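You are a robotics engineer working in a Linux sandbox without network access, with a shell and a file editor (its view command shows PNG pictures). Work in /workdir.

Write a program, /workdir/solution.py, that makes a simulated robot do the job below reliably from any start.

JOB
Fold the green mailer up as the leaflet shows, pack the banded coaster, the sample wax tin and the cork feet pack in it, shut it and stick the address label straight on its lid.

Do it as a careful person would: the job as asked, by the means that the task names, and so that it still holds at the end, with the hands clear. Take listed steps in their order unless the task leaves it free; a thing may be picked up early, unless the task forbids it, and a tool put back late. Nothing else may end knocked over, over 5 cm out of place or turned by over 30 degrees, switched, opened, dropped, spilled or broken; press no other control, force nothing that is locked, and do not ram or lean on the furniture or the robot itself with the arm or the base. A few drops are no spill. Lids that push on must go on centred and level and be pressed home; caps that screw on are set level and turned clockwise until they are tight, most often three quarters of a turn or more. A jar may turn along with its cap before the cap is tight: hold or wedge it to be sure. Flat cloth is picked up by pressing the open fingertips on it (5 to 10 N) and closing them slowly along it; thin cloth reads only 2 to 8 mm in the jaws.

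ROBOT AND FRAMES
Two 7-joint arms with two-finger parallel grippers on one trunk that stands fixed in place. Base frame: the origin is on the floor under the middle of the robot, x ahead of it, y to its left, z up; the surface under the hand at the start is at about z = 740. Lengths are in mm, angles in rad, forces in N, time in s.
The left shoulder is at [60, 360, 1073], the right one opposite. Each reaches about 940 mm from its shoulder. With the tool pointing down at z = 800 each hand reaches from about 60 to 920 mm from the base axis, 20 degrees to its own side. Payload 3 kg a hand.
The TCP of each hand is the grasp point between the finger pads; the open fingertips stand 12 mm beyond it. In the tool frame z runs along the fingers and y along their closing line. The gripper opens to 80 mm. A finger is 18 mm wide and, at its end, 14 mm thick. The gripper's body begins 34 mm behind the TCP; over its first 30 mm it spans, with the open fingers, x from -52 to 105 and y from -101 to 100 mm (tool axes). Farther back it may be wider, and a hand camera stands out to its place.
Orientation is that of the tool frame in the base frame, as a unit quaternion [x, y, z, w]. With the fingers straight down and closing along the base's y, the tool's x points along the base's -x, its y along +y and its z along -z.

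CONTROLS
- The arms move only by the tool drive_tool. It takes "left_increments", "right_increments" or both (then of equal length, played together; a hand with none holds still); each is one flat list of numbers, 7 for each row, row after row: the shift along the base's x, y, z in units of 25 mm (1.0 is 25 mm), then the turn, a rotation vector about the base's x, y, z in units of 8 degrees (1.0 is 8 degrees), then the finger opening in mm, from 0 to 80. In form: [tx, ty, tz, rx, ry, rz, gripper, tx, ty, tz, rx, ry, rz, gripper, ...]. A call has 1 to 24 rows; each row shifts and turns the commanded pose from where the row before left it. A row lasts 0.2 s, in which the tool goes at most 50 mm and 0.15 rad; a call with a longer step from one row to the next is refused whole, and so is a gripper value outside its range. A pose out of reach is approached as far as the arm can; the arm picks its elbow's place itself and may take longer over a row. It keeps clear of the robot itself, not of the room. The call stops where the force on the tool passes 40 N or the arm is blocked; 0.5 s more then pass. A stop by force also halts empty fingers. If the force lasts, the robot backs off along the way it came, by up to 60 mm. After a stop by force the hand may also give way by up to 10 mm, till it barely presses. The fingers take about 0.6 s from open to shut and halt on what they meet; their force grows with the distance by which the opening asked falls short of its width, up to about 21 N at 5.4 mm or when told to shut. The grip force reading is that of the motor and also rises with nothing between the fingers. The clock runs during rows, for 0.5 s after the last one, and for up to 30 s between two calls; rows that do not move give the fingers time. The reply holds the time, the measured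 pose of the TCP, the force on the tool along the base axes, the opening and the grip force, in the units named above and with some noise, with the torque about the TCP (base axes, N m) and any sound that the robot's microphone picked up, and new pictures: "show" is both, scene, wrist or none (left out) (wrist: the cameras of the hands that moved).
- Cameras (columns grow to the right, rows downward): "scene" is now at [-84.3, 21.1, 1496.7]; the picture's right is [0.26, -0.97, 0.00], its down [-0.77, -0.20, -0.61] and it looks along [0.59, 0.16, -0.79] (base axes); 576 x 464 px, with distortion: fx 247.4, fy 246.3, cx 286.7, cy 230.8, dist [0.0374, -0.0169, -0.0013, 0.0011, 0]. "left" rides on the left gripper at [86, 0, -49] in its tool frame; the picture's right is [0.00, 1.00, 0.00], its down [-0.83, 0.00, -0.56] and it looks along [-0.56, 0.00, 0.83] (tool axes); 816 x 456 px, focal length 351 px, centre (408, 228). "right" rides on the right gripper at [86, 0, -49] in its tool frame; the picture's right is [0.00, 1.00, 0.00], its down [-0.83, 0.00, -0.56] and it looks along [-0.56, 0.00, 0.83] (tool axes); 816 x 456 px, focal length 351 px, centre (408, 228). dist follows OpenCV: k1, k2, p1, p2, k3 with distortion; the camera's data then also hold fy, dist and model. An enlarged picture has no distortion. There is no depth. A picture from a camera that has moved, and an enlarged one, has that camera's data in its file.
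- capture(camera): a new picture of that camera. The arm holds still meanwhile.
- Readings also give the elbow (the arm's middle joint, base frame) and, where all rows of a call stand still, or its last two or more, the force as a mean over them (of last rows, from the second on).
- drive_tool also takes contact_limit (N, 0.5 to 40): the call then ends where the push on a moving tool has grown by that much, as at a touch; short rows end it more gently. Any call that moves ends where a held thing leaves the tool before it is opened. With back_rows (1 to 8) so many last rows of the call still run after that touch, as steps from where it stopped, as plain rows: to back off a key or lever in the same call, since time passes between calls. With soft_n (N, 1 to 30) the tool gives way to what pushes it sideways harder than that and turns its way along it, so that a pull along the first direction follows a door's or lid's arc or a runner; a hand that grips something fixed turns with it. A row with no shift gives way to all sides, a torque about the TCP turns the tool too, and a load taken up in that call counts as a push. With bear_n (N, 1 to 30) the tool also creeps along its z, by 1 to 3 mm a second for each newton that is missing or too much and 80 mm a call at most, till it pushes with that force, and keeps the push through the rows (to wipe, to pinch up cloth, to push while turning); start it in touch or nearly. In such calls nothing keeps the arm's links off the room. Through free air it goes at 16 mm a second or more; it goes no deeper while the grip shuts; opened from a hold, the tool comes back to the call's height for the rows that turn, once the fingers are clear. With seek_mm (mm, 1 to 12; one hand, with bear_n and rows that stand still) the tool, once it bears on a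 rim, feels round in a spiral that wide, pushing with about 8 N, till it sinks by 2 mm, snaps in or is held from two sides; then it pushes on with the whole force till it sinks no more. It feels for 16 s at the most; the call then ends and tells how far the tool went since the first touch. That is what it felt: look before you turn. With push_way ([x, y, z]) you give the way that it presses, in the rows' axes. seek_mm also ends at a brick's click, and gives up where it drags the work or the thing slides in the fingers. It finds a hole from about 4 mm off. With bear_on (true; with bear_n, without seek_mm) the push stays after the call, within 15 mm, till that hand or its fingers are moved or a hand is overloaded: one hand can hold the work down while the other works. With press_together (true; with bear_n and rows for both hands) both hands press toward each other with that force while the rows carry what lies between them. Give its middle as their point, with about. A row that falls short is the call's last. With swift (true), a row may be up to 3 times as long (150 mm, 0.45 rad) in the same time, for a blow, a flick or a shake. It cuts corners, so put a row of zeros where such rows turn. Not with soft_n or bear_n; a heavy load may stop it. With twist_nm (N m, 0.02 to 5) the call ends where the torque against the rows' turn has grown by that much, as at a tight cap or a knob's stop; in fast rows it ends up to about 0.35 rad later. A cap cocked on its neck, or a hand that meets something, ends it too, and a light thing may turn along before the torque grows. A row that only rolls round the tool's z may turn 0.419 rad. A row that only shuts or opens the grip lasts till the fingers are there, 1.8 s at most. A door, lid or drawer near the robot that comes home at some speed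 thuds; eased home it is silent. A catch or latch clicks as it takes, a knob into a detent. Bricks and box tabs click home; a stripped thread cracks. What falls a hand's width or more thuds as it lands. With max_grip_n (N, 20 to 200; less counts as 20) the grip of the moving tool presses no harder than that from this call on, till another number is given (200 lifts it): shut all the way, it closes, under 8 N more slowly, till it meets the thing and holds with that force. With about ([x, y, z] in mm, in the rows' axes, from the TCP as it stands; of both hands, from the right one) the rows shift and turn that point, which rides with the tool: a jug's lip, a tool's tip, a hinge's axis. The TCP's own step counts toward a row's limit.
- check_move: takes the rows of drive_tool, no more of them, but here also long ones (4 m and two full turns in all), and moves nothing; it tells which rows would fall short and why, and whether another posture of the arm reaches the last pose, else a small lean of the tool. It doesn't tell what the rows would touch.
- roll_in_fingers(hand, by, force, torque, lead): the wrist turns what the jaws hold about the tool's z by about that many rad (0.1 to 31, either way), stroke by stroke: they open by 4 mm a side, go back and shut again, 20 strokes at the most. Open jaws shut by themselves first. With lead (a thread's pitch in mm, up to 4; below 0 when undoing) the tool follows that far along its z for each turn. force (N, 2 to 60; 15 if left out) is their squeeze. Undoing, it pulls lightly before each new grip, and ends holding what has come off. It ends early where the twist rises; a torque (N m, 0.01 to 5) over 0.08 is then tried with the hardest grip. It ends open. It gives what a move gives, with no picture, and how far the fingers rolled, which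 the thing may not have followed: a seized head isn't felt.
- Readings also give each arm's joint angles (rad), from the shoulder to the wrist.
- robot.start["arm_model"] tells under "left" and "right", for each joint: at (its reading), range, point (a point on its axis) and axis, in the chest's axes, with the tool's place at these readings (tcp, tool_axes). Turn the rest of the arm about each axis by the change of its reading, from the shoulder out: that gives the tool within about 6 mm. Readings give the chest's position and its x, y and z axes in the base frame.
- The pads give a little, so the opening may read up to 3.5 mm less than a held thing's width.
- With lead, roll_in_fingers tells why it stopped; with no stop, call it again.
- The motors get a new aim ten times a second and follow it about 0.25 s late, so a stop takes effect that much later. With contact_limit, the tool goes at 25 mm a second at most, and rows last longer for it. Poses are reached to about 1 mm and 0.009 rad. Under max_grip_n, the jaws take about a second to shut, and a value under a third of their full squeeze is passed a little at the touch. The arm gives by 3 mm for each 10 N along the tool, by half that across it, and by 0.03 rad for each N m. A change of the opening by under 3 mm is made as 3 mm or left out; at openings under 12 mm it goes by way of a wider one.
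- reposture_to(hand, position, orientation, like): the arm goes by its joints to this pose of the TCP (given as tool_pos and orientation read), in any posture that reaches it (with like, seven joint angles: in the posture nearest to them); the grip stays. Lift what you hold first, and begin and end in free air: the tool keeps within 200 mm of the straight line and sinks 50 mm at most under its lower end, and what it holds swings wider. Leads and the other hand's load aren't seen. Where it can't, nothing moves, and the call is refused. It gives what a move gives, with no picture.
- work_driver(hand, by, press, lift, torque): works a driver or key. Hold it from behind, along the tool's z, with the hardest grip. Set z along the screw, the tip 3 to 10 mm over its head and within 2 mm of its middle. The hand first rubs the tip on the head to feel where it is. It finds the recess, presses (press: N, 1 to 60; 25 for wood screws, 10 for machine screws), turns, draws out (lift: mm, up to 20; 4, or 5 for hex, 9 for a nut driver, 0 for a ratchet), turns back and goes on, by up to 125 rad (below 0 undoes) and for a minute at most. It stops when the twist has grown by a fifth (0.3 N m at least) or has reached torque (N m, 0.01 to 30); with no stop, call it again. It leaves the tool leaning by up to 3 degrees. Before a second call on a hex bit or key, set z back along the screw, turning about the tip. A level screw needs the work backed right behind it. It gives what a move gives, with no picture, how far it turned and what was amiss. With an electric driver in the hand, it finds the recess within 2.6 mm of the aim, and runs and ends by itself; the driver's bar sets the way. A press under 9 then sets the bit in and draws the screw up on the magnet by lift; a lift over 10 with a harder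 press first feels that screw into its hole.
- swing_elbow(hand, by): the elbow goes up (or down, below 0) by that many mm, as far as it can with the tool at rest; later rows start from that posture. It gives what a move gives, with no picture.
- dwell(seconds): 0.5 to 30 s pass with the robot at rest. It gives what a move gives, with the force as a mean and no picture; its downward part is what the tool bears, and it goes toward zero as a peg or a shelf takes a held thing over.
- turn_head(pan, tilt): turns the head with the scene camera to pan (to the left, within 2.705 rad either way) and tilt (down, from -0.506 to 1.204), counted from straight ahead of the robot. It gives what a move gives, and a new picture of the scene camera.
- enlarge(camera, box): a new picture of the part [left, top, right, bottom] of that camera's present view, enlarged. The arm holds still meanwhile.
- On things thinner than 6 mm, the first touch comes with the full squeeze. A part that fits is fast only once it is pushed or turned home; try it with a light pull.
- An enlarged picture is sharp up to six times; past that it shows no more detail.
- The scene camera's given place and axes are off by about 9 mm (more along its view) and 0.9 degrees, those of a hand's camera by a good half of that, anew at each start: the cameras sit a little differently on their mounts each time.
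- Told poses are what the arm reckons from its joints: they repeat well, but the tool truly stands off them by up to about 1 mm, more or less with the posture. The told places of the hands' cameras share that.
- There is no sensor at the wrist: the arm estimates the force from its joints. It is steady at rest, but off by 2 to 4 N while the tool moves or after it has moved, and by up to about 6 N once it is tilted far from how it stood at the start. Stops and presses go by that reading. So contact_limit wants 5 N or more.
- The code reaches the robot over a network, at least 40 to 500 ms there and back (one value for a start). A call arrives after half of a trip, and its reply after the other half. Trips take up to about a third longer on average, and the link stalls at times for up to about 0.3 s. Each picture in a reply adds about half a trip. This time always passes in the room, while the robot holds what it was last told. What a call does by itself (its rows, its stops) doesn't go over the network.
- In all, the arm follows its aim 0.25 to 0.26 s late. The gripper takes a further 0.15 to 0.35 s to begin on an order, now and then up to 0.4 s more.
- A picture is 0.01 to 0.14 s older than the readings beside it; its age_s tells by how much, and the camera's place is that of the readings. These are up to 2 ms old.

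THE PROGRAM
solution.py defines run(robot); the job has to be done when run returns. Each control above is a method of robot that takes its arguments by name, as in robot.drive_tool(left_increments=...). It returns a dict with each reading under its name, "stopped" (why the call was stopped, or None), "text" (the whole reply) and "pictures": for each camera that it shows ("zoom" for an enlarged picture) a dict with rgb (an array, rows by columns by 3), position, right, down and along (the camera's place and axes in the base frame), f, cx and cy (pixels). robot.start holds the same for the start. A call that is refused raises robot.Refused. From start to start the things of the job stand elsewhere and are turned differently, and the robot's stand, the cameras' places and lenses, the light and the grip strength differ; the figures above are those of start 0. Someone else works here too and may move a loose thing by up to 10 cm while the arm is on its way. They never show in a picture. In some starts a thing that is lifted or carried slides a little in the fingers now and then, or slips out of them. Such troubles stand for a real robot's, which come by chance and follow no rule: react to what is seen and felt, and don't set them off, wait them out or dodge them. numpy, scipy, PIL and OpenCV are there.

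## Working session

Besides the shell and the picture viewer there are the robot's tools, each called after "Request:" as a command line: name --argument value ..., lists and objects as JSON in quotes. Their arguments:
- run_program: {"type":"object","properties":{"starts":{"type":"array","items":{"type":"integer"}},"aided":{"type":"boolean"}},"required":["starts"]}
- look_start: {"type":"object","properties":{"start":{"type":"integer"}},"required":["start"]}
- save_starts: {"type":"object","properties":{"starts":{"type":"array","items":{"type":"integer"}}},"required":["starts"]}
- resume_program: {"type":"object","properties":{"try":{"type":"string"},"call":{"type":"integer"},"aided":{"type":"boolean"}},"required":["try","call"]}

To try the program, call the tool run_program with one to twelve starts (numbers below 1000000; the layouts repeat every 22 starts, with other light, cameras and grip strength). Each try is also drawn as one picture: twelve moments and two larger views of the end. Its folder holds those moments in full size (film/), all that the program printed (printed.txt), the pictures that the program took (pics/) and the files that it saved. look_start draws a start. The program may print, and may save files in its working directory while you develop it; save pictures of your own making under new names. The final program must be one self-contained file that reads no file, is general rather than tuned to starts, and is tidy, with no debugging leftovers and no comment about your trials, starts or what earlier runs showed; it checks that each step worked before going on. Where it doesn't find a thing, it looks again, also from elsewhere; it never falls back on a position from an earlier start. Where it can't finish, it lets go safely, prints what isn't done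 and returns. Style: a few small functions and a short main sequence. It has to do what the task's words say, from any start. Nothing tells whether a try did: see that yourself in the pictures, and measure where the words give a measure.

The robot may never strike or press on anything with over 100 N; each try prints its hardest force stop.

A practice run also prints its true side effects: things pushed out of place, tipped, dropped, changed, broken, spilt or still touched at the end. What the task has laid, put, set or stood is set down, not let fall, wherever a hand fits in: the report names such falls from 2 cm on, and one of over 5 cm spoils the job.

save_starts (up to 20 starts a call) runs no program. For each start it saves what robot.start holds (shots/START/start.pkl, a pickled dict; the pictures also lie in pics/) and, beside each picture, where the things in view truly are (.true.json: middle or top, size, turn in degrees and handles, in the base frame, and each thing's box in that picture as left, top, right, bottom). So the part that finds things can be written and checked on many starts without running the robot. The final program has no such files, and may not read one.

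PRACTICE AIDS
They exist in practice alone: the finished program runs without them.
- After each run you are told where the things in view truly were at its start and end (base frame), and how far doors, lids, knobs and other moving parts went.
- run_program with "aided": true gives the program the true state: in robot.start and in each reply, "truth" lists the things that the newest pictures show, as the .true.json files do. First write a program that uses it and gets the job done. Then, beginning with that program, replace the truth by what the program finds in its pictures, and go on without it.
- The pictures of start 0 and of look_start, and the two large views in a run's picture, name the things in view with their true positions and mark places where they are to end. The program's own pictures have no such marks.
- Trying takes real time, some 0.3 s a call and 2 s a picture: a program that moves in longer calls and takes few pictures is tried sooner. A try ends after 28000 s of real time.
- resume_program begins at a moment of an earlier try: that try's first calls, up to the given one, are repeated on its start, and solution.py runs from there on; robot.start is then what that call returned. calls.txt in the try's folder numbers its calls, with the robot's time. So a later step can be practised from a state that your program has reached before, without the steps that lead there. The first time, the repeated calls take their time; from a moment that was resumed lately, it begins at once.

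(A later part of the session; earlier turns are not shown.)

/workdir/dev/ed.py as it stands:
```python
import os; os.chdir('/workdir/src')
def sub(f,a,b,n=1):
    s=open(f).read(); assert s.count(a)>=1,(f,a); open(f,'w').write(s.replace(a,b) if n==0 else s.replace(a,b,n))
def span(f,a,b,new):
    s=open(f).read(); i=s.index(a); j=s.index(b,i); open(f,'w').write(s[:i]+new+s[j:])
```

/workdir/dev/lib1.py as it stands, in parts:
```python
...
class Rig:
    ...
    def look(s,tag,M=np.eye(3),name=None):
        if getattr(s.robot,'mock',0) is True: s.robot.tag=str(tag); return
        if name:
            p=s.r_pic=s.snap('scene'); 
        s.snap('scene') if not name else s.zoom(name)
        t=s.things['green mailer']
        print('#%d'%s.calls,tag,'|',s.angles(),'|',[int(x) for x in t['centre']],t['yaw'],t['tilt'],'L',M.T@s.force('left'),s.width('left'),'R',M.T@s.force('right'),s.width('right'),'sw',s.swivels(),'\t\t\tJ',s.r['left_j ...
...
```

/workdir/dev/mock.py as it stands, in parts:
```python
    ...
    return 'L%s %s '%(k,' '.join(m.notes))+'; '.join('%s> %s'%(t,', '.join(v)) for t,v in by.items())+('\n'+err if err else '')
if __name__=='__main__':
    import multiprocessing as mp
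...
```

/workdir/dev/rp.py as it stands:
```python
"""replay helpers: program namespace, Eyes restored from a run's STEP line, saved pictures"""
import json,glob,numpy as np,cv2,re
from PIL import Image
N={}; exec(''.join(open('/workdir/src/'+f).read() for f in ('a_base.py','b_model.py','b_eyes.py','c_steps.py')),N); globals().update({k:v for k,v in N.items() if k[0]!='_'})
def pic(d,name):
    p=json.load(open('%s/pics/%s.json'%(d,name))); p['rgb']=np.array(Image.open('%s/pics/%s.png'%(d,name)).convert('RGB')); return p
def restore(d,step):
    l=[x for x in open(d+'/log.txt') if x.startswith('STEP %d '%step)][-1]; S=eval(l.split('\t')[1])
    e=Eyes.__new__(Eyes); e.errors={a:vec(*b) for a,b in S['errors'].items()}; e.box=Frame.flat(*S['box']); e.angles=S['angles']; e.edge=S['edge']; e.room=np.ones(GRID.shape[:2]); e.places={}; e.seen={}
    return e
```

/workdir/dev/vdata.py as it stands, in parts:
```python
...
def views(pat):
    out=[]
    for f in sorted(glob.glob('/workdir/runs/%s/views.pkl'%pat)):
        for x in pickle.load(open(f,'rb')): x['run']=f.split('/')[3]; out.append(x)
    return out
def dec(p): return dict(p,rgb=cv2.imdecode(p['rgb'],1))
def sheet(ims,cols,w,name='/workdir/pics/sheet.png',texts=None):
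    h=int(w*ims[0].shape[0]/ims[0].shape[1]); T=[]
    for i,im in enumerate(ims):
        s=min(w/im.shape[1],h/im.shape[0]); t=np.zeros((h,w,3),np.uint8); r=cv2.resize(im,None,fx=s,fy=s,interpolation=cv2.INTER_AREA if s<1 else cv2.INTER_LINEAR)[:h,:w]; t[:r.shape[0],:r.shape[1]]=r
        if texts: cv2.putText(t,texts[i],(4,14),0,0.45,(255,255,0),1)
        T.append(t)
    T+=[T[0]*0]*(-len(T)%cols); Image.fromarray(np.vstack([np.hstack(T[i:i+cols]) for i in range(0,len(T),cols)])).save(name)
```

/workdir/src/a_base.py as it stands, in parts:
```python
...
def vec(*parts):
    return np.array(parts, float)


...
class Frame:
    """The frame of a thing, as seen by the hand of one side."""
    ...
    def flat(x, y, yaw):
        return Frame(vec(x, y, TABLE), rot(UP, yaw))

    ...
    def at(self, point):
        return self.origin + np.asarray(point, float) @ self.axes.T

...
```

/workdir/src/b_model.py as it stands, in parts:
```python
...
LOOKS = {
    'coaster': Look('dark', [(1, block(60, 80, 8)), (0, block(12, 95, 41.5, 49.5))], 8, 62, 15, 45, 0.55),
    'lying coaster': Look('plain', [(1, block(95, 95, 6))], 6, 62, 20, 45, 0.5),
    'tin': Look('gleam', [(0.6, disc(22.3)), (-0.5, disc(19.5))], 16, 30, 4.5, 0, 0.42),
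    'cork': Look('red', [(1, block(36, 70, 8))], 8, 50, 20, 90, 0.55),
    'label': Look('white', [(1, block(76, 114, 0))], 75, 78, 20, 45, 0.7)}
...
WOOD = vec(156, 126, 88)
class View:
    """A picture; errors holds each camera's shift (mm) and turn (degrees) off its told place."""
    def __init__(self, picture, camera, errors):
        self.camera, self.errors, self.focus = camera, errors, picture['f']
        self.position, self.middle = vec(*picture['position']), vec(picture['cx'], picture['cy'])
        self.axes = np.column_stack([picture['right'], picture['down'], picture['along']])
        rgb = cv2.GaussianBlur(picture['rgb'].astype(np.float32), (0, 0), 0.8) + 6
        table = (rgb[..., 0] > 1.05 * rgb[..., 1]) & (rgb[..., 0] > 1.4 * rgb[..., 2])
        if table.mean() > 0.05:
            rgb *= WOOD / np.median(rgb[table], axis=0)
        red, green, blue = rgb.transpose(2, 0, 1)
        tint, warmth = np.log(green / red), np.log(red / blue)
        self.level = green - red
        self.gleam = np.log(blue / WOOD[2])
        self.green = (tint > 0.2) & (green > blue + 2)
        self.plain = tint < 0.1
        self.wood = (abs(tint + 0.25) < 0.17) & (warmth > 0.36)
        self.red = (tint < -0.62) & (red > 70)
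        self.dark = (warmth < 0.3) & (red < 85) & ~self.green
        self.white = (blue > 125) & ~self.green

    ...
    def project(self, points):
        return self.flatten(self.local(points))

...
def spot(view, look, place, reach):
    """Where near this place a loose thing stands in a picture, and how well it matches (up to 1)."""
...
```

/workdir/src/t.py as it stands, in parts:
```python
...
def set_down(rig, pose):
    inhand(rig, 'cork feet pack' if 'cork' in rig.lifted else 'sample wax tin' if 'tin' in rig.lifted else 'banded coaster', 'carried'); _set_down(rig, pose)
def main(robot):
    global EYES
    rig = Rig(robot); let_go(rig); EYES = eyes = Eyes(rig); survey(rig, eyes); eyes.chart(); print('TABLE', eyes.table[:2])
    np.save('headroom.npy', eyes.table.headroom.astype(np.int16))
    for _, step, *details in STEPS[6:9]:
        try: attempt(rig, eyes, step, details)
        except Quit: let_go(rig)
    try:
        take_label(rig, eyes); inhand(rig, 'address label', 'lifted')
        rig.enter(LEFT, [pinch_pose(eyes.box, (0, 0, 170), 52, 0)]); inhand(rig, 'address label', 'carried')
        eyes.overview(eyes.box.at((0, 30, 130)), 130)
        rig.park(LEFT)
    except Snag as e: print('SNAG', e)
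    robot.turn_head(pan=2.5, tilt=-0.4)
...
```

```bash
cd /workdir; ls runs | tail -14; for d in runs/132_*; do echo $d; grep -v '^~' $d/log.txt | cut -f1 | grep -E 'SNAG|HAND|GRIP|TABLE|score|Trouble|NOTE' | cut -c1-170; done | head -230
```

```text
131_start76
131_start77
132_start88
132_start89
132_start90
132_start91
132_start92
132_start93
132_start94
132_start95
132_start96
132_start97
132_start98
132_start99
runs/132_start88
TABLE (np.float64(267.418424115609), np.float64(788.0))
@33 pack/pick find coaster [318.7 430.2] -55 err [-1.3 -1.8] -1.0 score [0.8]
GRIP coaster (0, 12, 48, 24) z [-33. -23. -91.] x [ 75.  52. -41.] crowd 0
@36 pack/pick refine coaster [320.1 432.6] -55 err [0.1 0.6] -1.0 score [0.67]
HAND banded carried [15.   0.  36.9] yaw -7 tilt 106 w 11.7
@59 pack/is_packed lies_inside lying coaster True score [0.92]
@62 pack/pick find tin [638.2 538.2] -90 err [-0.8 -0.8] 21.0 score [0.6]
GRIP tin (-60, 44, 62, 0) z [   0.    0. -100.] x [-50.  87.   0.] crowd 0
@65 pack/pick refine tin [637.9 539. ] -90 err [-1.1  0. ] 21.0 score [0.78]
HAND sample carried [-1.7 -0.2  8.9] yaw 38 tilt 9 w 42.6
@84 pack/is_packed lies_inside tin True score [0.42]
@87 pack/pick find cork [426.8 489.7] -49 err [0.8 0.7] 0.0 score [0.74]
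GRIP cork (0, 36, 56, 0) z [   0.    0. -100.] x [-75. -66.   0.] crowd 0
@90 pack/pick refine cork [428.7 489.7] -50 err [2.7 0.7] -1.0 score [0.75]
HAND cork f carried [2.4 0.4 9. ] yaw -0 tilt 12 w 34.5
@109 pack/is_packed lies_inside cork True score [0.73]
@112 take_label find label [ 408.  -210.3] -100 err [-0.  -0.3] 0.5 score [0.92]
HAND addres lifted [-25.2   7.7  55.1] yaw 25 tilt 49 w 0.3
HAND addres carried [-25.5   5.5  55.9] yaw 20 tilt 59 w 0.3
runs/132_start89
TABLE (np.float64(232.0), np.float64(792.0))
@33 pack/pick find coaster [321.  315.3] -79 err [-1.  -2.7] 0.5 score [0.68]
GRIP coaster (0, 12, 48, 24) z [-40.  -7. -91.] x [ 90.  17. -41.] crowd 0
@36 pack/pick refine  score [0.45]
SNAG 38 the coaster is not where it was |  | [410, 85, 741] -99.0 0 L [0 0 2] 48.0 R [2 2 0] 80.0
Trouble: the coaster is not where it was
@44 pack/pick find coaster [321.  315.3] -80 err [-1.  -2.7] -0.5 score [0.68]
GRIP coaster (0, 12, 48, 24) z [-40.  -7. -91.] x [ 90.  15. -41.] crowd 0
@47 pack/pick refine  score [0.47]
SNAG 49 the coaster is not where it was |  | [410, 85, 741] -99.0 0 L [ 0 -1  2] 48.0 R [ 0  1 -2] 80.0
Trouble: the coaster is not where it was
@55 pack/pick find coaster [321.  315.3] -79 err [-1.  -2.7] 0.5 score [0.68]
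GRIP coaster (0, 12, 48, 24) z [-40.  -7. -91.] x [ 90.  17. -41.] crowd 0
@58 pack/pick refine  score [0.47]
SNAG 60 the coaster is not where it was |  | [410, 85, 741] -99.0 0 L [ 1 -1  1] 48.0 R [-1  1  1] 80.0
@65 pack/pick find tin [341.5 423.7] -90 err [ 0.5 -1.3] -5.0 score [0.74]
GRIP tin (-30, 44, 62, 12) z [-18.  10. -98.] x [ 85. -49. -21.] crowd 0
@68 pack/pick refine tin [340.8 425.2] -90 err [-0.2  0.2] -5.0 score [0.58]
#74 NOTE pack/pick:14 ['left hand out of reach, approached as far as the arm can: row 3 (row 3: joint 3, 7 at its end (1 is at the shoulder); short by 8.0 mm and 0.0 rad)
#75 NOTE pack/put_flat:10 ['left hand out of reach, approached as far as the arm can: row 1 (row 1: joint 3, 7 at its end (1 is at the shoulder); short by 35.0 mm and 0.0
HAND sample carried [ 2.9 -0.2  8.3] yaw 33 tilt 8 w 42.2
@89 pack/is_packed lies_inside tin True score [0.74]
@92 pack/pick find cork [503.6 431. ] -144 err [ 0.6 -1. ] -0.5 score [0.74]
GRIP cork (0, 36, 56, 0) z [   0.    0. -100.] x [-58.  81.   0.] crowd 0
@95 pack/pick refine cork [503.5 431.2] -144 err [ 0.5 -0.8] 0.0 score [0.78]
HAND cork f carried [ 1.4  0.4 11.9] yaw 0 tilt 12 w 34.2
@114 pack/is_packed lies_inside cork True score [0.71]
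@117 take_label find label [ 427.4 -325.2] -77 err [ 1.4 -0.2] -0.5 score [0.87]
HAND addres lifted [-24.7   8.6  53.7] yaw 25 tilt 50 w 0.4
HAND addres carried [-24.9   5.7  53.4] yaw 21 tilt 60 w 0.4
runs/132_start90
TABLE (np.float64(328.0), np.float64(892.0))
@31 pack/pick find coaster [523.7 346.3] -114 score [0.56]
GRIP coaster (0, 12, 48, 0) z [   0.    0. -100.] x [-91.  41.   0.] crowd 0
@34 pack/pick refine coaster [526.6 346.5] -112 err [ 0.6 -1.5] 1.0 score [0.86]
HAND banded carried [ 2.6 -0.5 39.4] yaw 0 tilt 74 w 11.8
@55 pack/is_packed lies_inside lying coaster True score [0.91]
@58 pack/pick find tin [662.2 255.7] -90 err [ 0.2 -0.3] 10.0 score [0.61]
GRIP tin (-60, 44, 62, 0) z [   0.    0. -100.] x [-50.  87.   0.] crowd 0
@61 pack/pick refine tin [661.5 255.7] -90 err [-0.5 -0.3] 10.0 score [0.79]
HAND sample carried [ 0.4 -0.7  8.6] yaw -40 tilt 9 w 42.7
@80 pack/is_packed lies_inside tin True score [0.45]
@83 pack/pick find cork [572.4 500.2] -47 err [ 0.4 -0.8] 0.5 score [0.76]
GRIP cork (0, 36, 56, 0) z [   0.    0. -100.] x [-74. -68.   0.] crowd 0
@86 pack/pick refine cork [572.7 500.5] -48 err [ 0.7 -0.5] 0.0 score [0.78]
HAND cork f carried [-0.4 -0.3  8.8] yaw 0 tilt 12 w 34.6
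@105 pack/is_packed lies_inside cork True score [0.72]
@108 take_label find label [ 445.5 -298.5] -97 err [0.5 0.5] -0.5 score [0.9]
HAND addres lifted [-24.7   9.2  54.8] yaw 25 tilt 50 w 0.5
HAND addres carried [-25.3   5.5  55.3] yaw 20 tilt 59 w 0.5
runs/132_start91
TABLE (np.float64(324.0), np.float64(892.0))
@34 pack/pick find coaster [434.  241.9] -110 score [0.61]
GRIP coaster (0, 12, 48, 0) z [   0.    0. -100.] x [-94.  33.   0.] crowd 0
@37 pack/pick refine coaster [434.9 243.2] -110 err [-0.1  0.2] 0.5 score [0.9]
HAND banded carried [-0.4  0.4 39.1] yaw 1 tilt 74 w 11.8
@58 pack/is_packed lies_inside lying coaster True score [0.96]
@61 pack/pick find tin [464.2 342. ] -90 err [2.2 0. ] -24.0 score [0.69]
GRIP tin (-60, 44, 62, 0) z [   0.    0. -100.] x [-50.  87.   0.] crowd 0
@64 pack/pick refine tin [462.7 342. ] -90 err [0.7 0. ] -24.0 score [0.77]
HAND sample carried [1.  0.1 8.5] yaw -7 tilt 9 w 42.8
@83 pack/is_packed lies_inside tin True score [0.38]
@86 pack/pick find cork [633.4 312.9] -26 err [2.4 0.9] -3.0 score [0.75]
GRIP cork (0, 36, 56, 0) z [   0.    0. -100.] x [-44. -90.   0.] crowd 0
@89 pack/pick refine cork [631.8 313.2] -24 err [0.8 1.2] -1.0 score [0.8]
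HAND cork f carried [1.3 0.3 8.7] yaw 0 tilt 12 w 34.8
@108 pack/is_packed lies_inside cork True score [0.72]
@111 take_label find label [ 555.6 -416. ] -112 err [0.6 1. ] -0.5 score [0.85]
HAND addres lifted [-23.8   8.9  56. ] yaw 25 tilt 50 w 0.4
HAND addres carried [-24.7   5.4  56.2] yaw 20 tilt 58 w 0.4
runs/132_start92
TABLE (np.float64(232.0), np.float64(788.0))
@33 pack/pick find coaster [394.  388.3] -65 err [2.  0.3] -1.0 score [0.8]
GRIP coaster (0, 12, 48, 0) z [   0.    0. -100.] x [-91. -42.   0.] crowd 0
@36 pack/pick refine coaster [392.3 388.3] -62 err [0.3 0.3] 1.5 score [0.89]
HAND banded carried [-0.   0.7 39.3] yaw -1 tilt 74 w 11.6
@57 pack/is_packed lies_inside lying coaster True score [0.92]
@60 pack/pick find tin [552.  413.5] -90 err [-1.   0.5] -11.0 score [0.67]
GRIP tin (-60, 44, 62, 0) z [   0.    0. -100.] x [-50.  87.   0.] crowd 0
@63 pack/pick refine tin [552. 414.] -90 err [-1.  1.] -11.0 score [0.78]
HAND sample carried [-1.1  0.5  9.8] yaw -19 tilt 10 w 42.5
@82 pack/is_packed lies_inside tin True score [0.43]
@85 pack/pick find cork [514.5 297. ] -87 err [-0.5  0. ] 2.5 score [0.76]
GRIP cork (0, 36, 56, 0) z [   0.    0. -100.] x [-100.   -4.    0.] crowd 0
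@88 pack/pick refine cork [514.5 297. ] -89 err [-0.5  0. ] 0.5 score [0.79]
HAND cork f carried [-0.2 -0.1  8.7] yaw -0 tilt 12 w 34.0
@107 pack/is_packed lies_inside cork True score [0.73]
@110 take_label find label [ 443.  -342.2] -120 err [-0.   0.8] -0.5 score [0.88]
HAND addres lifted [-23.9   8.7  56.7] yaw 25 tilt 50 w 0.3
HAND addres carried [-24.    6.3  57. ] yaw 19 tilt 60 w 0.3
runs/132_start93
TABLE (np.float64(328.0), np.float64(892.0))
@30 pack/pick find coaster [551.5 317.8] -92 score [0.62]
GRIP coaster (0, 12, 48, 0) z [   0.    0. -100.] x [-100.    3.    0.] crowd 0
@33 pack/pick refine coaster [553.1 320.2] -92 err [ 0.1 -0.8] -1.0 score [0.92]
HAND banded carried [-0.6 -0.2 39.9] yaw -0 tilt 74 w 11.5
@54 pack/is_packed lies_inside lying coaster True score [0.94]
@57 pack/pick find tin [553.5 144.8] -90 err [ 0.5 -1.2] -27.0 score [0.64]
GRIP tin (-30, 44, 62, 0) z [   0.    0. -100.] x [-87.  50.   0.] crowd 0
@60 pack/pick refine tin [552.  146.3] -90 err [-1.   0.3] -27.0 score [0.76]
HAND sample carried [-1.  -0.1  8.6] yaw -34 tilt 9 w 42.1
@79 pack/is_packed lies_inside tin True score [0.41]
@82 pack/pick find cork [635.7 193.2] -178 err [ 0.7 -1.8] 1.5 score [0.77]
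GRIP cork (0, 36, 56, 0) z [   0.    0. -100.] x [ -3. 100.   0.] crowd 0
@85 pack/pick refine cork [634.1 195.4] -180 err [-0.9  0.4] 0.0 score [0.81]
HAND cork f carried [-0.7 -0.2  8.6] yaw -0 tilt 12 w 34.2
@104 pack/is_packed lies_inside cork True score [0.71]
@107 take_label find label [ 498.4 -471.5] -102 err [-0.6 -0.5] -0.5 score [0.91]
HAND addres lifted [-26.7   8.8  54.1] yaw 26 tilt 51 w 0.4
HAND addres carried [-28.1   5.7  55.3] yaw 20 tilt 59 w 0.4
runs/132_start94
TABLE (np.float64(232.0), np.float64(792.0))
@33 pack/pick find coaster [439.6 389.9] -78 err [-1.4 -2.1] -1.0 score [0.67]
GRIP coaster (0, 12, 48, 0) z [   0.    0. -100.] x [-98. -21.   0.] crowd 0
@36 pack/pick refine coaster [443.4 392.3] -78 err [2.4 0.3] -1.0 score [0.89]
HAND banded carried [ 2.8  0.7 39.4] yaw 0 tilt 74 w 11.5
@57 pack/is_packed lies_inside lying coaster True score [0.95]
@60 pack/pick find tin [312.  280.5] -90 err [ 1.  -0.5] 28.0 score [0.78]
GRIP tin (-30, 44, 62, 12) z [-18.  10. -98.] x [ 85. -49. -21.] crowd 0
@63 pack/pick refine tin [312.  280.2] -90 err [ 1.  -0.8] 28.0 score [0.74]
HAND sample carried [1.3 0.3 8.1] yaw 1 tilt 8 w 42.5
@82 pack/is_packed lies_inside tin True score [0.37]
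@85 pack/pick find cork [730.3 257.3] -105 err [ 0.3 -0.7] 0.5 score [0.76]
GRIP cork (0, 36, 56, 0) z [   0.    0. -100.] x [-96.  27.   0.] crowd 0
@88 pack/pick refine cork [729.3 257.3] -106 err [-0.7 -0.7] -0.5 score [0.8]
HAND cork f carried [0.1 0.4 9. ] yaw 0 tilt 12 w 33.8
@107 pack/is_packed lies_inside cork True score [0.73]
@110 take_label find label [ 444.4 -345.6] -95 err [-0.6  0.4] -0.5 score [0.89]
HAND addres lifted [-25.5   8.7  53.7] yaw 25 tilt 50 w 0.2
HAND addres carried [-25.9   5.1  54.2] yaw 20 tilt 58 w 0.2
runs/132_start95
TABLE (np.float64(328.0), np.float64(892.0))
@32 pack/pick find coaster [512.2 379. ] -91 score [0.61]
GRIP coaster (0, 12, 48, 0) z [   0.    0. -100.] x [-100.    2.    0.] crowd 0
@35 pack/pick refine coaster [514.2 380.8] -90 err [2.2 0.8] 1.0 score [0.89]
HAND banded carried [ 1.9  0.6 39.2] yaw -0 tilt 74 w 11.8
@56 pack/is_packed lies_inside lying coaster True score [0.89]
@59 pack/pick find tin [751.2 360. ] -90 err [3.2 0. ] -9.0 score [0.55]
GRIP tin (-60, 44, 62, 0) z [   0.    0. -100.] x [-50.  87.   0.] crowd 0
@62 pack/pick refine tin [750.5 358.5] -90 err [ 2.5 -1.5] -9.0 score [0.79]
#68 NOTE pack/pick:14 ['stopped in row 5 (left hand): the held thing left the tool; the commanded pose is now the measured one']
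SNAG 71 a move was stopped: stopped in row 5 (left hand): the held thing left the tool; the commanded pose is now the measured one |  | [489, 59, 741] -64.0 0 L [-1  0 -1
Trouble: a move was stopped: stopped in row 5 (left hand): the held thing left the tool; the commanded pose is now the measured one
@82 pack/is_packed lies_inside tin False score [0.18, 0.2]
@86 pack/is_packed lies_inside tin False score [0.2, 0.18]
@89 pack/pick find tin [751.5 360. ] -90 err [2.5 0. ] -25.0 score [0.53]
GRIP tin (-60, 44, 62, 0) z [   0.    0. -100.] x [-50.  87.   0.] crowd 0
@92 pack/pick refine tin [751.5 359.2] -90 err [ 2.5 -0.8] -25.0 score [0.79]
HAND sample carried [1.9 0.9 8. ] yaw -6 tilt 9 w 42.6
@111 pack/is_packed lies_inside tin True score [0.45]
@114 pack/pick find cork [475.5 541.5] -62 err [3.5 1.5] 1.0 score [0.75]
GRIP cork (0, 36, 56, 0) z [   0.    0. -100.] x [-88. -47.   0.] crowd 0
@117 pack/pick refine cork [473.5 542.1] -63 err [1.5 2.1] 0.0 score [0.79]
HAND cork f carried [1.6 1.1 9.2] yaw -0 tilt 12 w 34.6
@136 pack/is_packed lies_inside cork True score [0.71]
@139 take_label find label [ 499.3 -301. ] -59 err [0.3 1. ] -0.5 score [0.91]
HAND addres lifted [-23.9   8.2  53.9] yaw 25 tilt 50 w 0.4
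HAND addres carried [-24.5   5.4  55.9] yaw 20 tilt 59 w 0.4
runs/132_start96
TABLE (np.float64(324.0), np.float64(892.0))
@33 pack/pick find coaster [476.6 285.3] -101 err [-0.4  0.3] 0.5 score [0.46, 0.41, 0.39, 0.86]
GRIP coaster (0, 12, 48, 0) z [   0.    0. -100.] x [-98.  20.   0.] crowd 0
@42 pack/pick refine coaster [475.7 285.6] -102 err [-1.3  0.6] 0.0 score [0.87]
HAND banded carried [-0.9  0.2 39.7] yaw 1 tilt 74 w 11.5
@63 pack/is_packed lies_inside lying coaster True score [0.93]
@66 pack/pick find tin [613.8 237.8] -90 err [0.8 0.8] 22.0 score [0.6]
GRIP tin (-60, 44, 62, 0) z [   0.    0. -100.] x [-50.  87.   0.] crowd 0
@69 pack/pick refine tin [612.6 237.1] -90 err [-0.4  0.1] 22.0 score [0.77]
HAND sample carried [-0.2  0.3  8.1] yaw 38 tilt 9 w 42.3
@88 pack/is_packed lies_inside tin True score [0.45]
@91 pack/pick find cork [813.2 241.1] -161 err [1.2 1.1] 0.0 score [0.74]
GRIP cork (90, 70, 80, 0) z [   0.    0. -100.] x [-95. -33.   0.] crowd 0
@94 pack/pick refine cork [811.7 240.6] -161 err [-0.3  0.6] -0.5 score [0.79]
HAND cork f carried [-0.4 -0.5  8.9] yaw 0 tilt 6 w 67.2
@113 pack/is_packed lies_inside cork True score [0.68]
@116 take_label find label [ 442.9 -393.4] -124 err [-0.1  0.6] -0.5 score [0.86]
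HAND addres lifted [-24.    8.9  56.1] yaw 25 tilt 50 w 0.3
HAND addres carried [-25.9   6.8  55.8] yaw 20 tilt 61 w 0.3
runs/132_start97
TABLE (np.float64(272.0), np.float64(840.0))
@33 pack/pick find coaster [407.2 402.2] -96 err [7.2 4.2] 1.0 score [0.56]
GRIP coaster (0, 12, 48, 0) z [   0.    0. -100.] x [-99.  10.   0.] crowd 0
@36 pack/pick refine coaster [402.8 395.7] -96 err [ 2.8 -2.3] 1.0 score [0.91]
HAND banded carried [ 2.7  0.6 38.5] yaw 1 tilt 74 w 11.7
@57 pack/is_packed lies_inside lying coaster True score [0.91]
@60 pack/pick find tin [706.5 222.3] -90 err [ 0.5 -2.7] 0.0 score [0.56]
GRIP tin (-60, 44, 62, 0) z [   0.    0. -100.] x [-50.  87.   0.] crowd 0
@63 pack/pick refine tin [706.2 222.3] -90 err [ 0.2 -2.7] 0.0 score [0.73]
HAND sample carried [-0.1  0.8  8.1] yaw -30 tilt 9 w 42.4
@82 pack/is_packed lies_inside tin True score [0.34]
@85 pack/pick find cork [718.8 387.1] -160 err [ 0.8 -1.9] 0.5 score [0.8]
GRIP cork (0, 36, 56, 0) z [   0.    0. -100.] x [-35.  94.   0.] crowd 0
@88 pack/pick refine cork [718.8 387.1] -160 err [ 0.8 -1.9] 0.0 score [0.84]
HAND cork f carried [ 0.1  0.2 12.1] yaw -0 tilt 12 w 34.6
@107 pack/is_packed lies_inside cork True score [0.73]
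@110 take_label find label [ 515.8 -325.9] -77 err [-0.2 -1.9] -0.5 score [0.87]
HAND addres lifted [-25.9   7.6  54.5] yaw 25 tilt 50 w 0.5
HAND addres carried [-26.4   6.2  56. ] yaw 21 tilt 60 w 0.5
runs/132_start98
TABLE (np.float64(376.0), np.float64(940.0))
@33 pack/pick find coaster [488.1 272.9] -85 score [0.7]
GRIP coaster (0, 12, 48, 0) z [   0.    0. -100.] x [-100.   -8.    0.] crowd 0
@36 pack/pick refine coaster [490.2 274.8] -84 err [ 0.2 -0.2] 0.0 score [0.91]
HAND banded carried [-1.7  0.7 38.4] yaw 0 tilt 74 w 11.8
@57 pack/is_packed lies_inside lying coaster True score [0.92]
@60 pack/pick find tin [720.  340.5] -90 err [0.  0.5] 5.0 score [0.59]
GRIP tin (-60, 44, 62, 0) z [   0.    0. -100.] x [-50.  87.   0.] crowd 0
@63 pack/pick refine tin [720.  339.3] -90 err [ 0.  -0.7] 5.0 score [0.75]
HAND sample carried [-2.2  0.3 12.1] yaw -34 tilt 9 w 42.5
```

```bash
cd /workdir; cat dev/vdata.py; cd dev; python3 - <<'E'
from vdata import *
ims=[];tx=[]
for r,cs in (('132_start89',(36,)),('132_start88',(36,84)),('132_start97',(82,107)),('132_start94',(82,))):
    for x in views(r):
        if x['call'] in cs:
            for c,p in x['pics']: ims.append(dec(p)['rgb']); tx.append('%s %d %s'%(r,x['call'],c))
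sheet(ims,2,700,texts=tx)
E
```

```text
import pickle,glob,numpy as np,cv2
from PIL import Image
def views(pat):
    out=[]
    for f in sorted(glob.glob('/workdir/runs/%s/views.pkl'%pat)):
        for x in pickle.load(open(f,'rb')): x['run']=f.split('/')[3]; out.append(x)
    return out
def dec(p): return dict(p,rgb=cv2.imdecode(p['rgb'],1))
def sheet(ims,cols,w,name='/workdir/pics/sheet.png',texts=None):
    h=int(w*ims[0].shape[0]/ims[0].shape[1]); T=[]
    for i,im in enumerate(ims):
        s=min(w/im.shape[1],h/im.shape[0]); t=np.zeros((h,w,3),np.uint8); r=cv2.resize(im,None,fx=s,fy=s,interpolation=cv2.INTER_AREA if s<1 else cv2.INTER_LINEAR)[:h,:w]; t[:r.shape[0],:r.shape[1]]=r
        if texts: cv2.putText(t,texts[i],(4,14),0,0.45,(255,255,0),1)
        T.append(t)
    T+=[T[0]*0]*(-len(T)%cols); Image.fromarray(np.vstack([np.hstack(T[i:i+cols]) for i in range(0,len(T),cols)])).save(name)
```

View /workdir/pics/sheet.png

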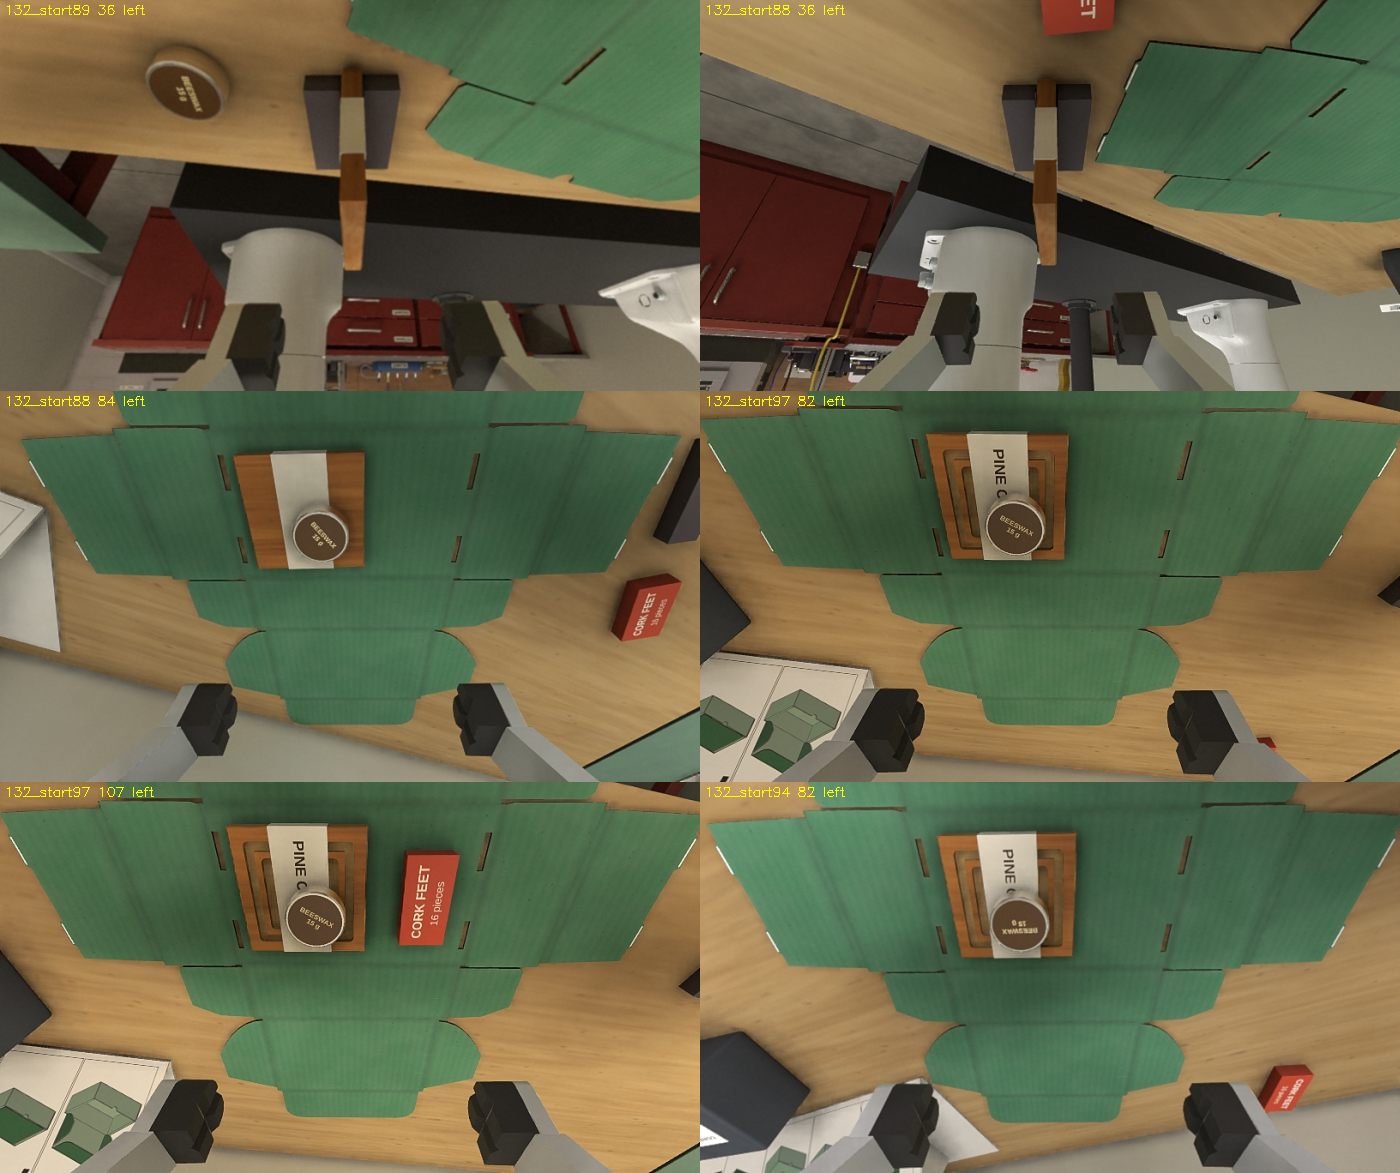

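```bash
cd /workdir/dev; cat > /tmp/t1.py <<'E'
import sys; sys.path.insert(0,'/workdir/dev')
from vdata import *
from rp import *
V=views('132_start*')+views('131_start*')
def mk(x,i=0):
    c,p=x['pics'][i]; err={a:vec(*b) for a,b in x['before']['errors'].items()}
    return View(dec(p),c,err)
for x in V:
    if x['fn']=='refine' and x['args'][0]=='coaster' and x['run'][-2:] in('89','88','67','66'):
        c,p=x['pics'][0]; rgb=cv2.GaussianBlur(dec(p)['rgb'].astype(np.float32),(0,0),0.8)+6
        t=(rgb[...,0]>1.05*rgb[...,1])&(rgb[...,0]>1.4*rgb[...,2]); t2=t&(rgb[...,0]<1.6*rgb[...,1])
        v=mk(x); f,s=spot(v,LOOKS['coaster']._replace(swing=18),Frame.flat(*x['args'][1]),20)
        print(x['run'],x['call'],t.mean().round(2),np.median(rgb[t],0),t2.mean().round(2),np.median(rgb[t2],0),s,f.origin,f.yaw,x['things'].get('coaster stand',{}).get('centre'))
        if x['run'].endswith('89') and x['call']==36: sheet([dec(p)['rgb'],np.dstack([v.dark*255]*3).astype(np.uint8)],2,700)
E
python3 /tmp/t1.py
```

```text
132_start88 36 0.43 [121.33944   93.59151   62.607124] 0.29 [153.33298 126.19072  86.76686] 0.6650790572166443 [320.09346885 432.64802721 740.        ] -54.99999999999999 [320.0, 432.0, 748.0]
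132_start89 36 0.45 [123.12798  95.42963  60.6181 ] 0.37 [133.19089  103.81917   65.888435] 0.446147620677948 [318.43109203 323.68428585 740.        ] -90.5 [322.0, 318.0, 748.0]
132_start89 47 0.44 [129.10661  100.09603   63.378063] 0.36 [138.78433  108.36912   68.862656] 0.4679780602455139 [317.8413504  324.15074631 740.        ] -90.5 [322.0, 318.0, 748.0]
132_start89 58 0.44 [133.2168  103.28426  65.66629] 0.36 [143.62396  112.088104  71.32463 ] 0.47375229001045227 [319.98302908 323.58951933 740.        ] -88.99999999999999 [322.0, 318.0, 748.0]
131_start66 36 0.71 [116.905205  90.396255  67.80627 ] 0.56 [127.0174   105.598145  76.41124 ] 0.017822058871388435 [322.63000708 414.80933437 740.        ] -63.999999999999986 [320.0, 432.0, 748.0]
131_start66 46 0.71 [117.76045   91.926636  69.80185 ] 0.56 [129.44026 107.62053  78.08781] 0.0038592536002397537 [255.83114351 458.30327109 740.        ] -73.5 [320.0, 432.0, 748.0]
131_start66 56 0.71 [112.1862   87.38907  66.21766] 0.57 [123.42772 102.59709  74.37228] 0.007178601808845997 [258.57015453 452.52613048 740.        ] -55.99999999999999 [320.0, 432.0, 748.0]
131_start67 34 0.35 [112.258934  81.19778   56.43614 ] 0.26 [141.23865 110.26149  74.21671] 0.46226686239242554 [298.40109134 318.33668619 740.        ] -92.5 [322.0, 318.0, 748.0]
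131_start67 44 0.35 [124.00513   90.73957   62.986317] 0.25 [151.57137 118.53959  80.26329] 0.48725396394729614 [329.51974212 317.95609601 740.        ] -81.99999999999999 [322.0, 318.0, 748.0]
131_start67 54 0.35 [115.70424  84.25773  58.27352] 0.26 [144.54166 112.91257  76.16991] 0.48851895332336426 [298.45817757 318.16323727 740.        ] -92.5 [322.0, 318.0, 748.0]
```

View /workdir/pics/sheet.png

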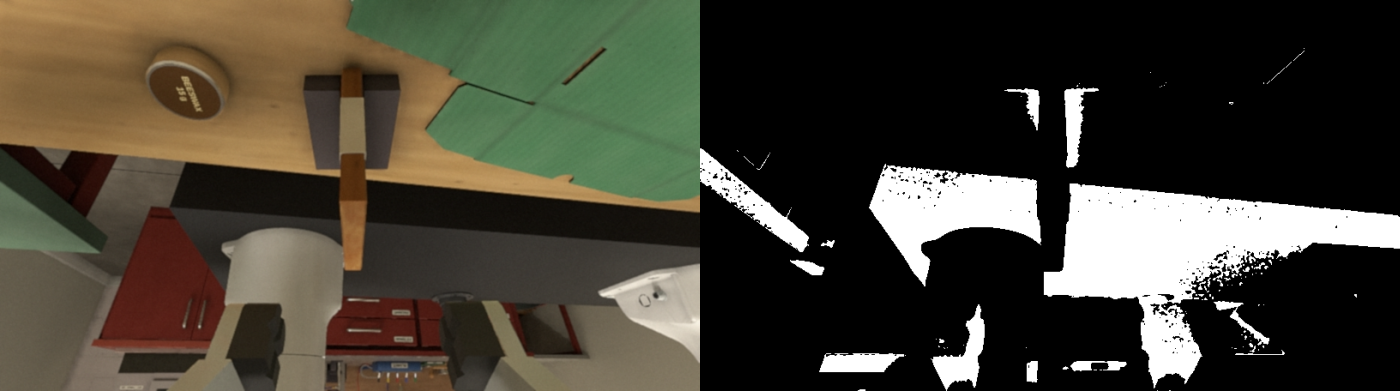

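```bash
cd /workdir/dev; cat > /tmp/t2.py <<'E'
import sys; sys.path.insert(0,'/workdir/dev')
from vdata import *
from rp import *
np.set_printoptions(precision=2,suppress=True,linewidth=200)
V=views('132_start*')+views('131_start*')
for x in V:
    if x['fn']=='refine' and x['args'][0]=='coaster' and 'coaster stand' in x['things'] and x['call']<45:
        c,p=x['pics'][0]; err={a:vec(*b) for a,b in x['before']['errors'].items()}; v=View(dec(p),c,err)
        rgb=cv2.GaussianBlur(dec(p)['rgb'].astype(np.float32),(0,0),0.8)+6
        t=x['things']['coaster stand']; f=Frame.flat(*t['centre'][:2],x['args'][1][2])
        g=np.dstack(np.meshgrid([-25,-20,-15,15,20,25],np.arange(-30,31,10),16)); px=v.project(f.at(g))
        st=np.median(cv2.remap(rgb,px.astype(np.float32),None,1).reshape(-1,3),0)
        g=np.dstack(np.meshgrid([-55,-50,50,55],np.arange(-30,31,10),0)); px=v.project(f.at(g))
        w=np.median(cv2.remap(rgb,px.astype(np.float32),None,1).reshape(-1,3),0)
        r,g,b=rgb.transpose(2,0,1); out=''
        for m in ((r>1.05*g)&(r>1.4*b),(r>1.1*g)&(r<1.5*g)&(r>1.5*b)&(r>70)):
            k=WOOD/np.median(rgb[m],0); s=st*k; out+=' | %.2f %s %.2f w%s'%(m.mean(),s.round(),np.log(s[0]/s[2]),(w*k).round())
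        print(x['run'],out)
E
python3 /tmp/t2.py
```

```text
132_start88  | 0.43 [81. 78. 80.] 0.02 w[159. 147. 108.] | 0.26 [63. 56. 56.] 0.10 w[123. 106.  76.]
132_start89  | 0.45 [90. 83. 85.] 0.06 w[202. 163. 114.] | 0.26 [77. 70. 72.] 0.07 w[171. 138.  96.]
132_start90  | 0.61 [51. 48. 47.] 0.09 w[123.  99.  69.] | 0.58 [52. 47. 47.] 0.10 w[123.  98.  69.]
132_start91  | 0.56 [52. 47. 47.] 0.09 w[123.  99.  70.] | 0.53 [51. 47. 47.] 0.09 w[122.  99.  69.]
132_start92  | 0.64 [51. 48. 47.] 0.08 w[129. 104.  73.] | 0.59 [51. 47. 47.] 0.08 w[128. 103.  72.]
132_start93  | 0.69 [56. 51. 53.] 0.05 w[138. 111.  79.] | 0.67 [56. 51. 53.] 0.06 w[138. 111.  78.]
132_start94  | 0.60 [53. 48. 48.] 0.10 w[126. 100.  70.] | 0.59 [53. 48. 48.] 0.10 w[125.  99.  70.]
132_start95  | 0.63 [55. 51. 51.] 0.09 w[131. 104.  73.] | 0.59 [55. 50. 50.] 0.09 w[131. 103.  73.]
132_start96  | 0.61 [52. 47. 47.] 0.09 w[119.  96.  68.] | 0.60 [52. 47. 47.] 0.09 w[119.  96.  68.]
132_start97  | 0.63 [57. 51. 50.] 0.11 w[125.  98.  69.] | 0.60 [56. 51. 50.] 0.12 w[124.  97.  68.]
132_start98  | 0.63 [57. 51. 51.] 0.10 w[134. 105.  73.] | 0.61 [57. 51. 51.] 0.11 w[134. 105.  73.]
132_start99  | 0.70 [62. 56. 54.] 0.13 w[143. 114.  79.] | 0.66 [61. 55. 54.] 0.13 w[142. 113.  79.]
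131_start66  | 0.71 [78. 66. 50.] 0.44 w[ 86. 111.  67.] | 0.23 [57. 51. 44.] 0.26 w[63. 85. 59.]
131_start67  | 0.35 [83. 82. 72.] 0.14 w[174. 149.  98.] | 0.19 [60. 54. 50.] 0.19 w[125.  99.  67.]
131_start67  | 0.35 [81. 79. 70.] 0.14 w[173. 148.  99.] | 0.19 [61. 55. 51.] 0.17 w[129. 103.  72.]
131_start68  | 0.64 [56. 51. 52.] 0.08 w[132. 107.  75.] | 0.57 [56. 51. 51.] 0.09 w[132. 106.  74.]
131_start69  | 0.53 [53. 49. 47.] 0.12 w[127. 102.  72.] | 0.52 [53. 48. 47.] 0.12 w[127. 102.  71.]
131_start70  | 0.65 [52. 46. 44.] 0.17 w[117.  94.  66.] | 0.61 [51. 46. 43.] 0.17 w[117.  93.  66.]
131_start71  | 0.65 [58. 53. 53.] 0.08 w[133. 107.  77.] | 0.62 [58. 53. 53.] 0.08 w[133. 107.  76.]
131_start72  | 0.61 [50. 45. 46.] 0.10 w[123.  98.  69.] | 0.58 [50. 45. 45.] 0.10 w[123.  98.  69.]
131_start73  | 0.60 [48. 44. 44.] 0.10 w[117.  95.  65.] | 0.56 [48. 44. 43.] 0.11 w[117.  94.  64.]
131_start74  | 0.62 [54. 50. 50.] 0.08 w[131. 106.  73.] | 0.60 [54. 50. 50.] 0.08 w[130. 106.  73.]
131_start75  | 0.63 [51. 46. 46.] 0.10 w[124.  99.  69.] | 0.61 [51. 46. 46.] 0.11 w[124.  98.  69.]
131_start76  | 0.62 [54. 49. 50.] 0.08 w[129. 102.  72.] | 0.57 [55. 49. 50.] 0.08 w[130. 103.  72.]
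131_start77  | 0.68 [57. 51. 48.] 0.17 w[133. 106.  75.] | 0.66 [57. 50. 48.] 0.17 w[132. 105.  74.]
```

```bash
cd /workdir/dev; ls ../shots | tr '\n' ' '; cat > /tmp/t3.py <<'E'
import sys,glob; sys.path.insert(0,'/workdir/dev')
from vdata import *
np.set_printoptions(precision=2,suppress=True,linewidth=200)
R={}
for f in glob.glob('/workdir/shots/*/pics/*.png')+glob.glob('/workdir/runs/13*/pics/000_*.png'):
    rgb=cv2.GaussianBlur(np.array(Image.open(f).convert('RGB')).astype(np.float32),(0,0),0.8)+6
    r,g,b=rgb.transpose(2,0,1); m=(r>1.05*g)&(r>1.3*b)&(r<1.6*g)&(r>70)
    if m.mean()<0.1: continue
    c=np.median(rgb[m],0); R.setdefault(f.split('_')[-1],[]).append((c[0],c[0]/c[1],c[0]/c[2]))
for k,v in R.items(): print(k,len(v),np.percentile(v,[0,5,50,95,100],axis=0).T)
E
python3 /tmp/t3.py
```

```text
0 1 10 11 2 3 4 5 6 7 8 9 scene.png 24 [[123.6  128.09 143.54 170.46 176.26]
 [  1.14   1.17   1.21   1.25   1.27]
 [  1.48   1.53   1.74   1.85   1.9 ]]
left.png 42 [[131.33 141.34 162.47 197.94 204.56]
 [  1.12   1.15   1.24   1.28   1.31]
 [  1.55   1.63   1.87   1.96   1.99]]
right.png 42 [[116.61 121.89 140.64 163.64 182.  ]
 [  1.11   1.15   1.24   1.28   1.3 ]
 [  1.4    1.5    1.85   2.01   2.06]]
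```

```bash
cd /workdir/dev; cat > reg.py <<'E'
"""reg.py PATTERN fn name: replay logged looks with the present code"""
import sys; sys.path.insert(0,'/workdir/dev')
from vdata import *
from rp import *
np.set_printoptions(precision=2,suppress=True,linewidth=200)
KEY=dict(coaster='coaster stand', tin='sample wax tin', cork='cork feet pack', label='address label')
def mk(x,i=0):
    c,p=x['pics'][i]; return View(dec(p),c,{a:vec(*b) for a,b in x['before']['errors'].items()})
def rep(x):
    n=x['args'][0]; look=LOOKS[n]; t=x['things'].get(KEY.get(n))
    if x['fn']=='refine': f,s=spot(mk(x),look._replace(swing=min(18,look.swing)),Frame.flat(*x['args'][1]),20)
    else: f,s=spot(mk(x),look,Frame.flat(540,-330 if n=='label' else 330,-90),380)
    return s,(np.linalg.norm(f.origin[:2]-t['centre'][:2]) if t else -1),((f.yaw-t['yaw']+45)%90-45 if t and n!='tin' else 0)
if __name__=='__main__':
    V=[x for p in sys.argv[1].split(',') for x in views(p)]
    for fn in sys.argv[2].split(','):
      for n in sys.argv[3].split(','):
        seen=set(); out=[]
        for x in V:
            if x['fn']==fn and x['args'][0]==n and x['run'] not in seen:
                seen.add(x['run']); out.append('%s:%.2f/%.0f/%.0f'%(x['run'][-2:],*rep(x)))
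        print(fn,n,' '.join(out))
E
time python3 reg.py '132_*,131_*' refine,find coaster
PYTHONPATH=/workdir/dev python3 - <<'E'
from ed import *
sub('b_model.py',"""        table = (rgb[..., 0] > 1.05 * rgb[..., 1]) & (rgb[..., 0] > 1.4 * rgb[..., 2])
        if table.mean() > 0.05:
            rgb *= WOOD / np.median(rgb[table], axis=0)
        red, green, blue = rgb.transpose(2, 0, 1)
""","""        red, green, blue = rgb.transpose(2, 0, 1)
        table = (red > 1.05 * green) & (red < 1.55 * green) & (red > 1.4 * blue) & (red > 80)
        if table.mean() > 0.05:
            red, green, blue = (rgb * WOOD / np.median(rgb[table], axis=0)).transpose(2, 0, 1)
""")
sub('b_model.py',"(red < 85)","(red < 100)")
E
python3 reg.py '132_*,131_*' refine,find coaster
```

```text
refine coaster 88:0.67/1/-1 89:0.45/7/-10 90:0.86/2/1 91:0.90/0/0 92:0.89/0/2 93:0.92/1/-1 94:0.89/2/-1 95:0.89/2/1 96:0.87/1/0 97:0.91/4/1 98:0.91/0/0 99:0.90/1/-1 66:0.02/17/-10 67:0.46/24/-12 68:0.88/0/0 69:0.88/0/-2 70:0.82/2/3 71:0.90/1/2 72:0.85/3/2 73:0.90/3/0 74:0.89/1/1 75:0.89/0/-0 76:0.91/1/0 77:0.89/2/0
find coaster 88:0.80/2/-1 89:0.68/3/1 90:0.56/-1/0 91:0.61/-1/0 92:0.80/2/-1 93:0.62/-1/0 94:0.67/2/-1 95:0.61/-1/0 96:0.46/306/13 97:0.56/8/1 98:0.70/-1/0 99:0.59/-1/0 66:0.77/1/-1 67:0.72/1/0 68:0.57/-1/0 69:0.66/-1/0 70:0.75/9/-3 71:0.65/-1/0 72:0.65/2/-1 73:0.59/-1/0 74:0.60/-1/0 75:0.58/3/-0 76:0.71/-1/0 77:0.78/-1/0
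refine coaster 88:0.78/1/1 89:0.79/3/0 90:0.85/2/1 91:0.90/1/0 92:0.89/0/2 93:0.92/1/-1 94:0.89/2/-1 95:0.88/3/1 96:0.87/2/-0 97:0.90/4/1 98:0.91/0/0 99:0.90/1/-0 66:0.03/56/39 67:0.71/2/-1 68:0.87/0/0 69:0.87/0/-2 70:0.83/2/3 71:0.90/2/2 72:0.84/3/2 73:0.90/3/2 74:0.89/1/1 75:0.89/0/-0 76:0.91/1/0 77:0.89/2/0
find coaster 88:0.78/2/-1 89:0.63/8/1 90:0.55/-1/0 91:0.54/-1/0 92:0.80/3/-1 93:0.66/-1/0 94:0.67/2/-1 95:0.62/-1/0 96:0.58/9/0 97:0.57/8/1 98:0.72/-1/0 99:0.80/-1/0 66:0.75/6/-2 67:0.71/2/-1 68:0.59/-1/0 69:0.60/-1/0 70:0.73/9/-2 71:0.66/-1/0 72:0.65/2/-0 73:0.60/-1/0 74:0.46/-1/0 75:0.59/3/-0 76:0.73/-1/0 77:0.79/-1/0
real	0m14.789s
user	0m14.340s
sys	0m0.459s
```

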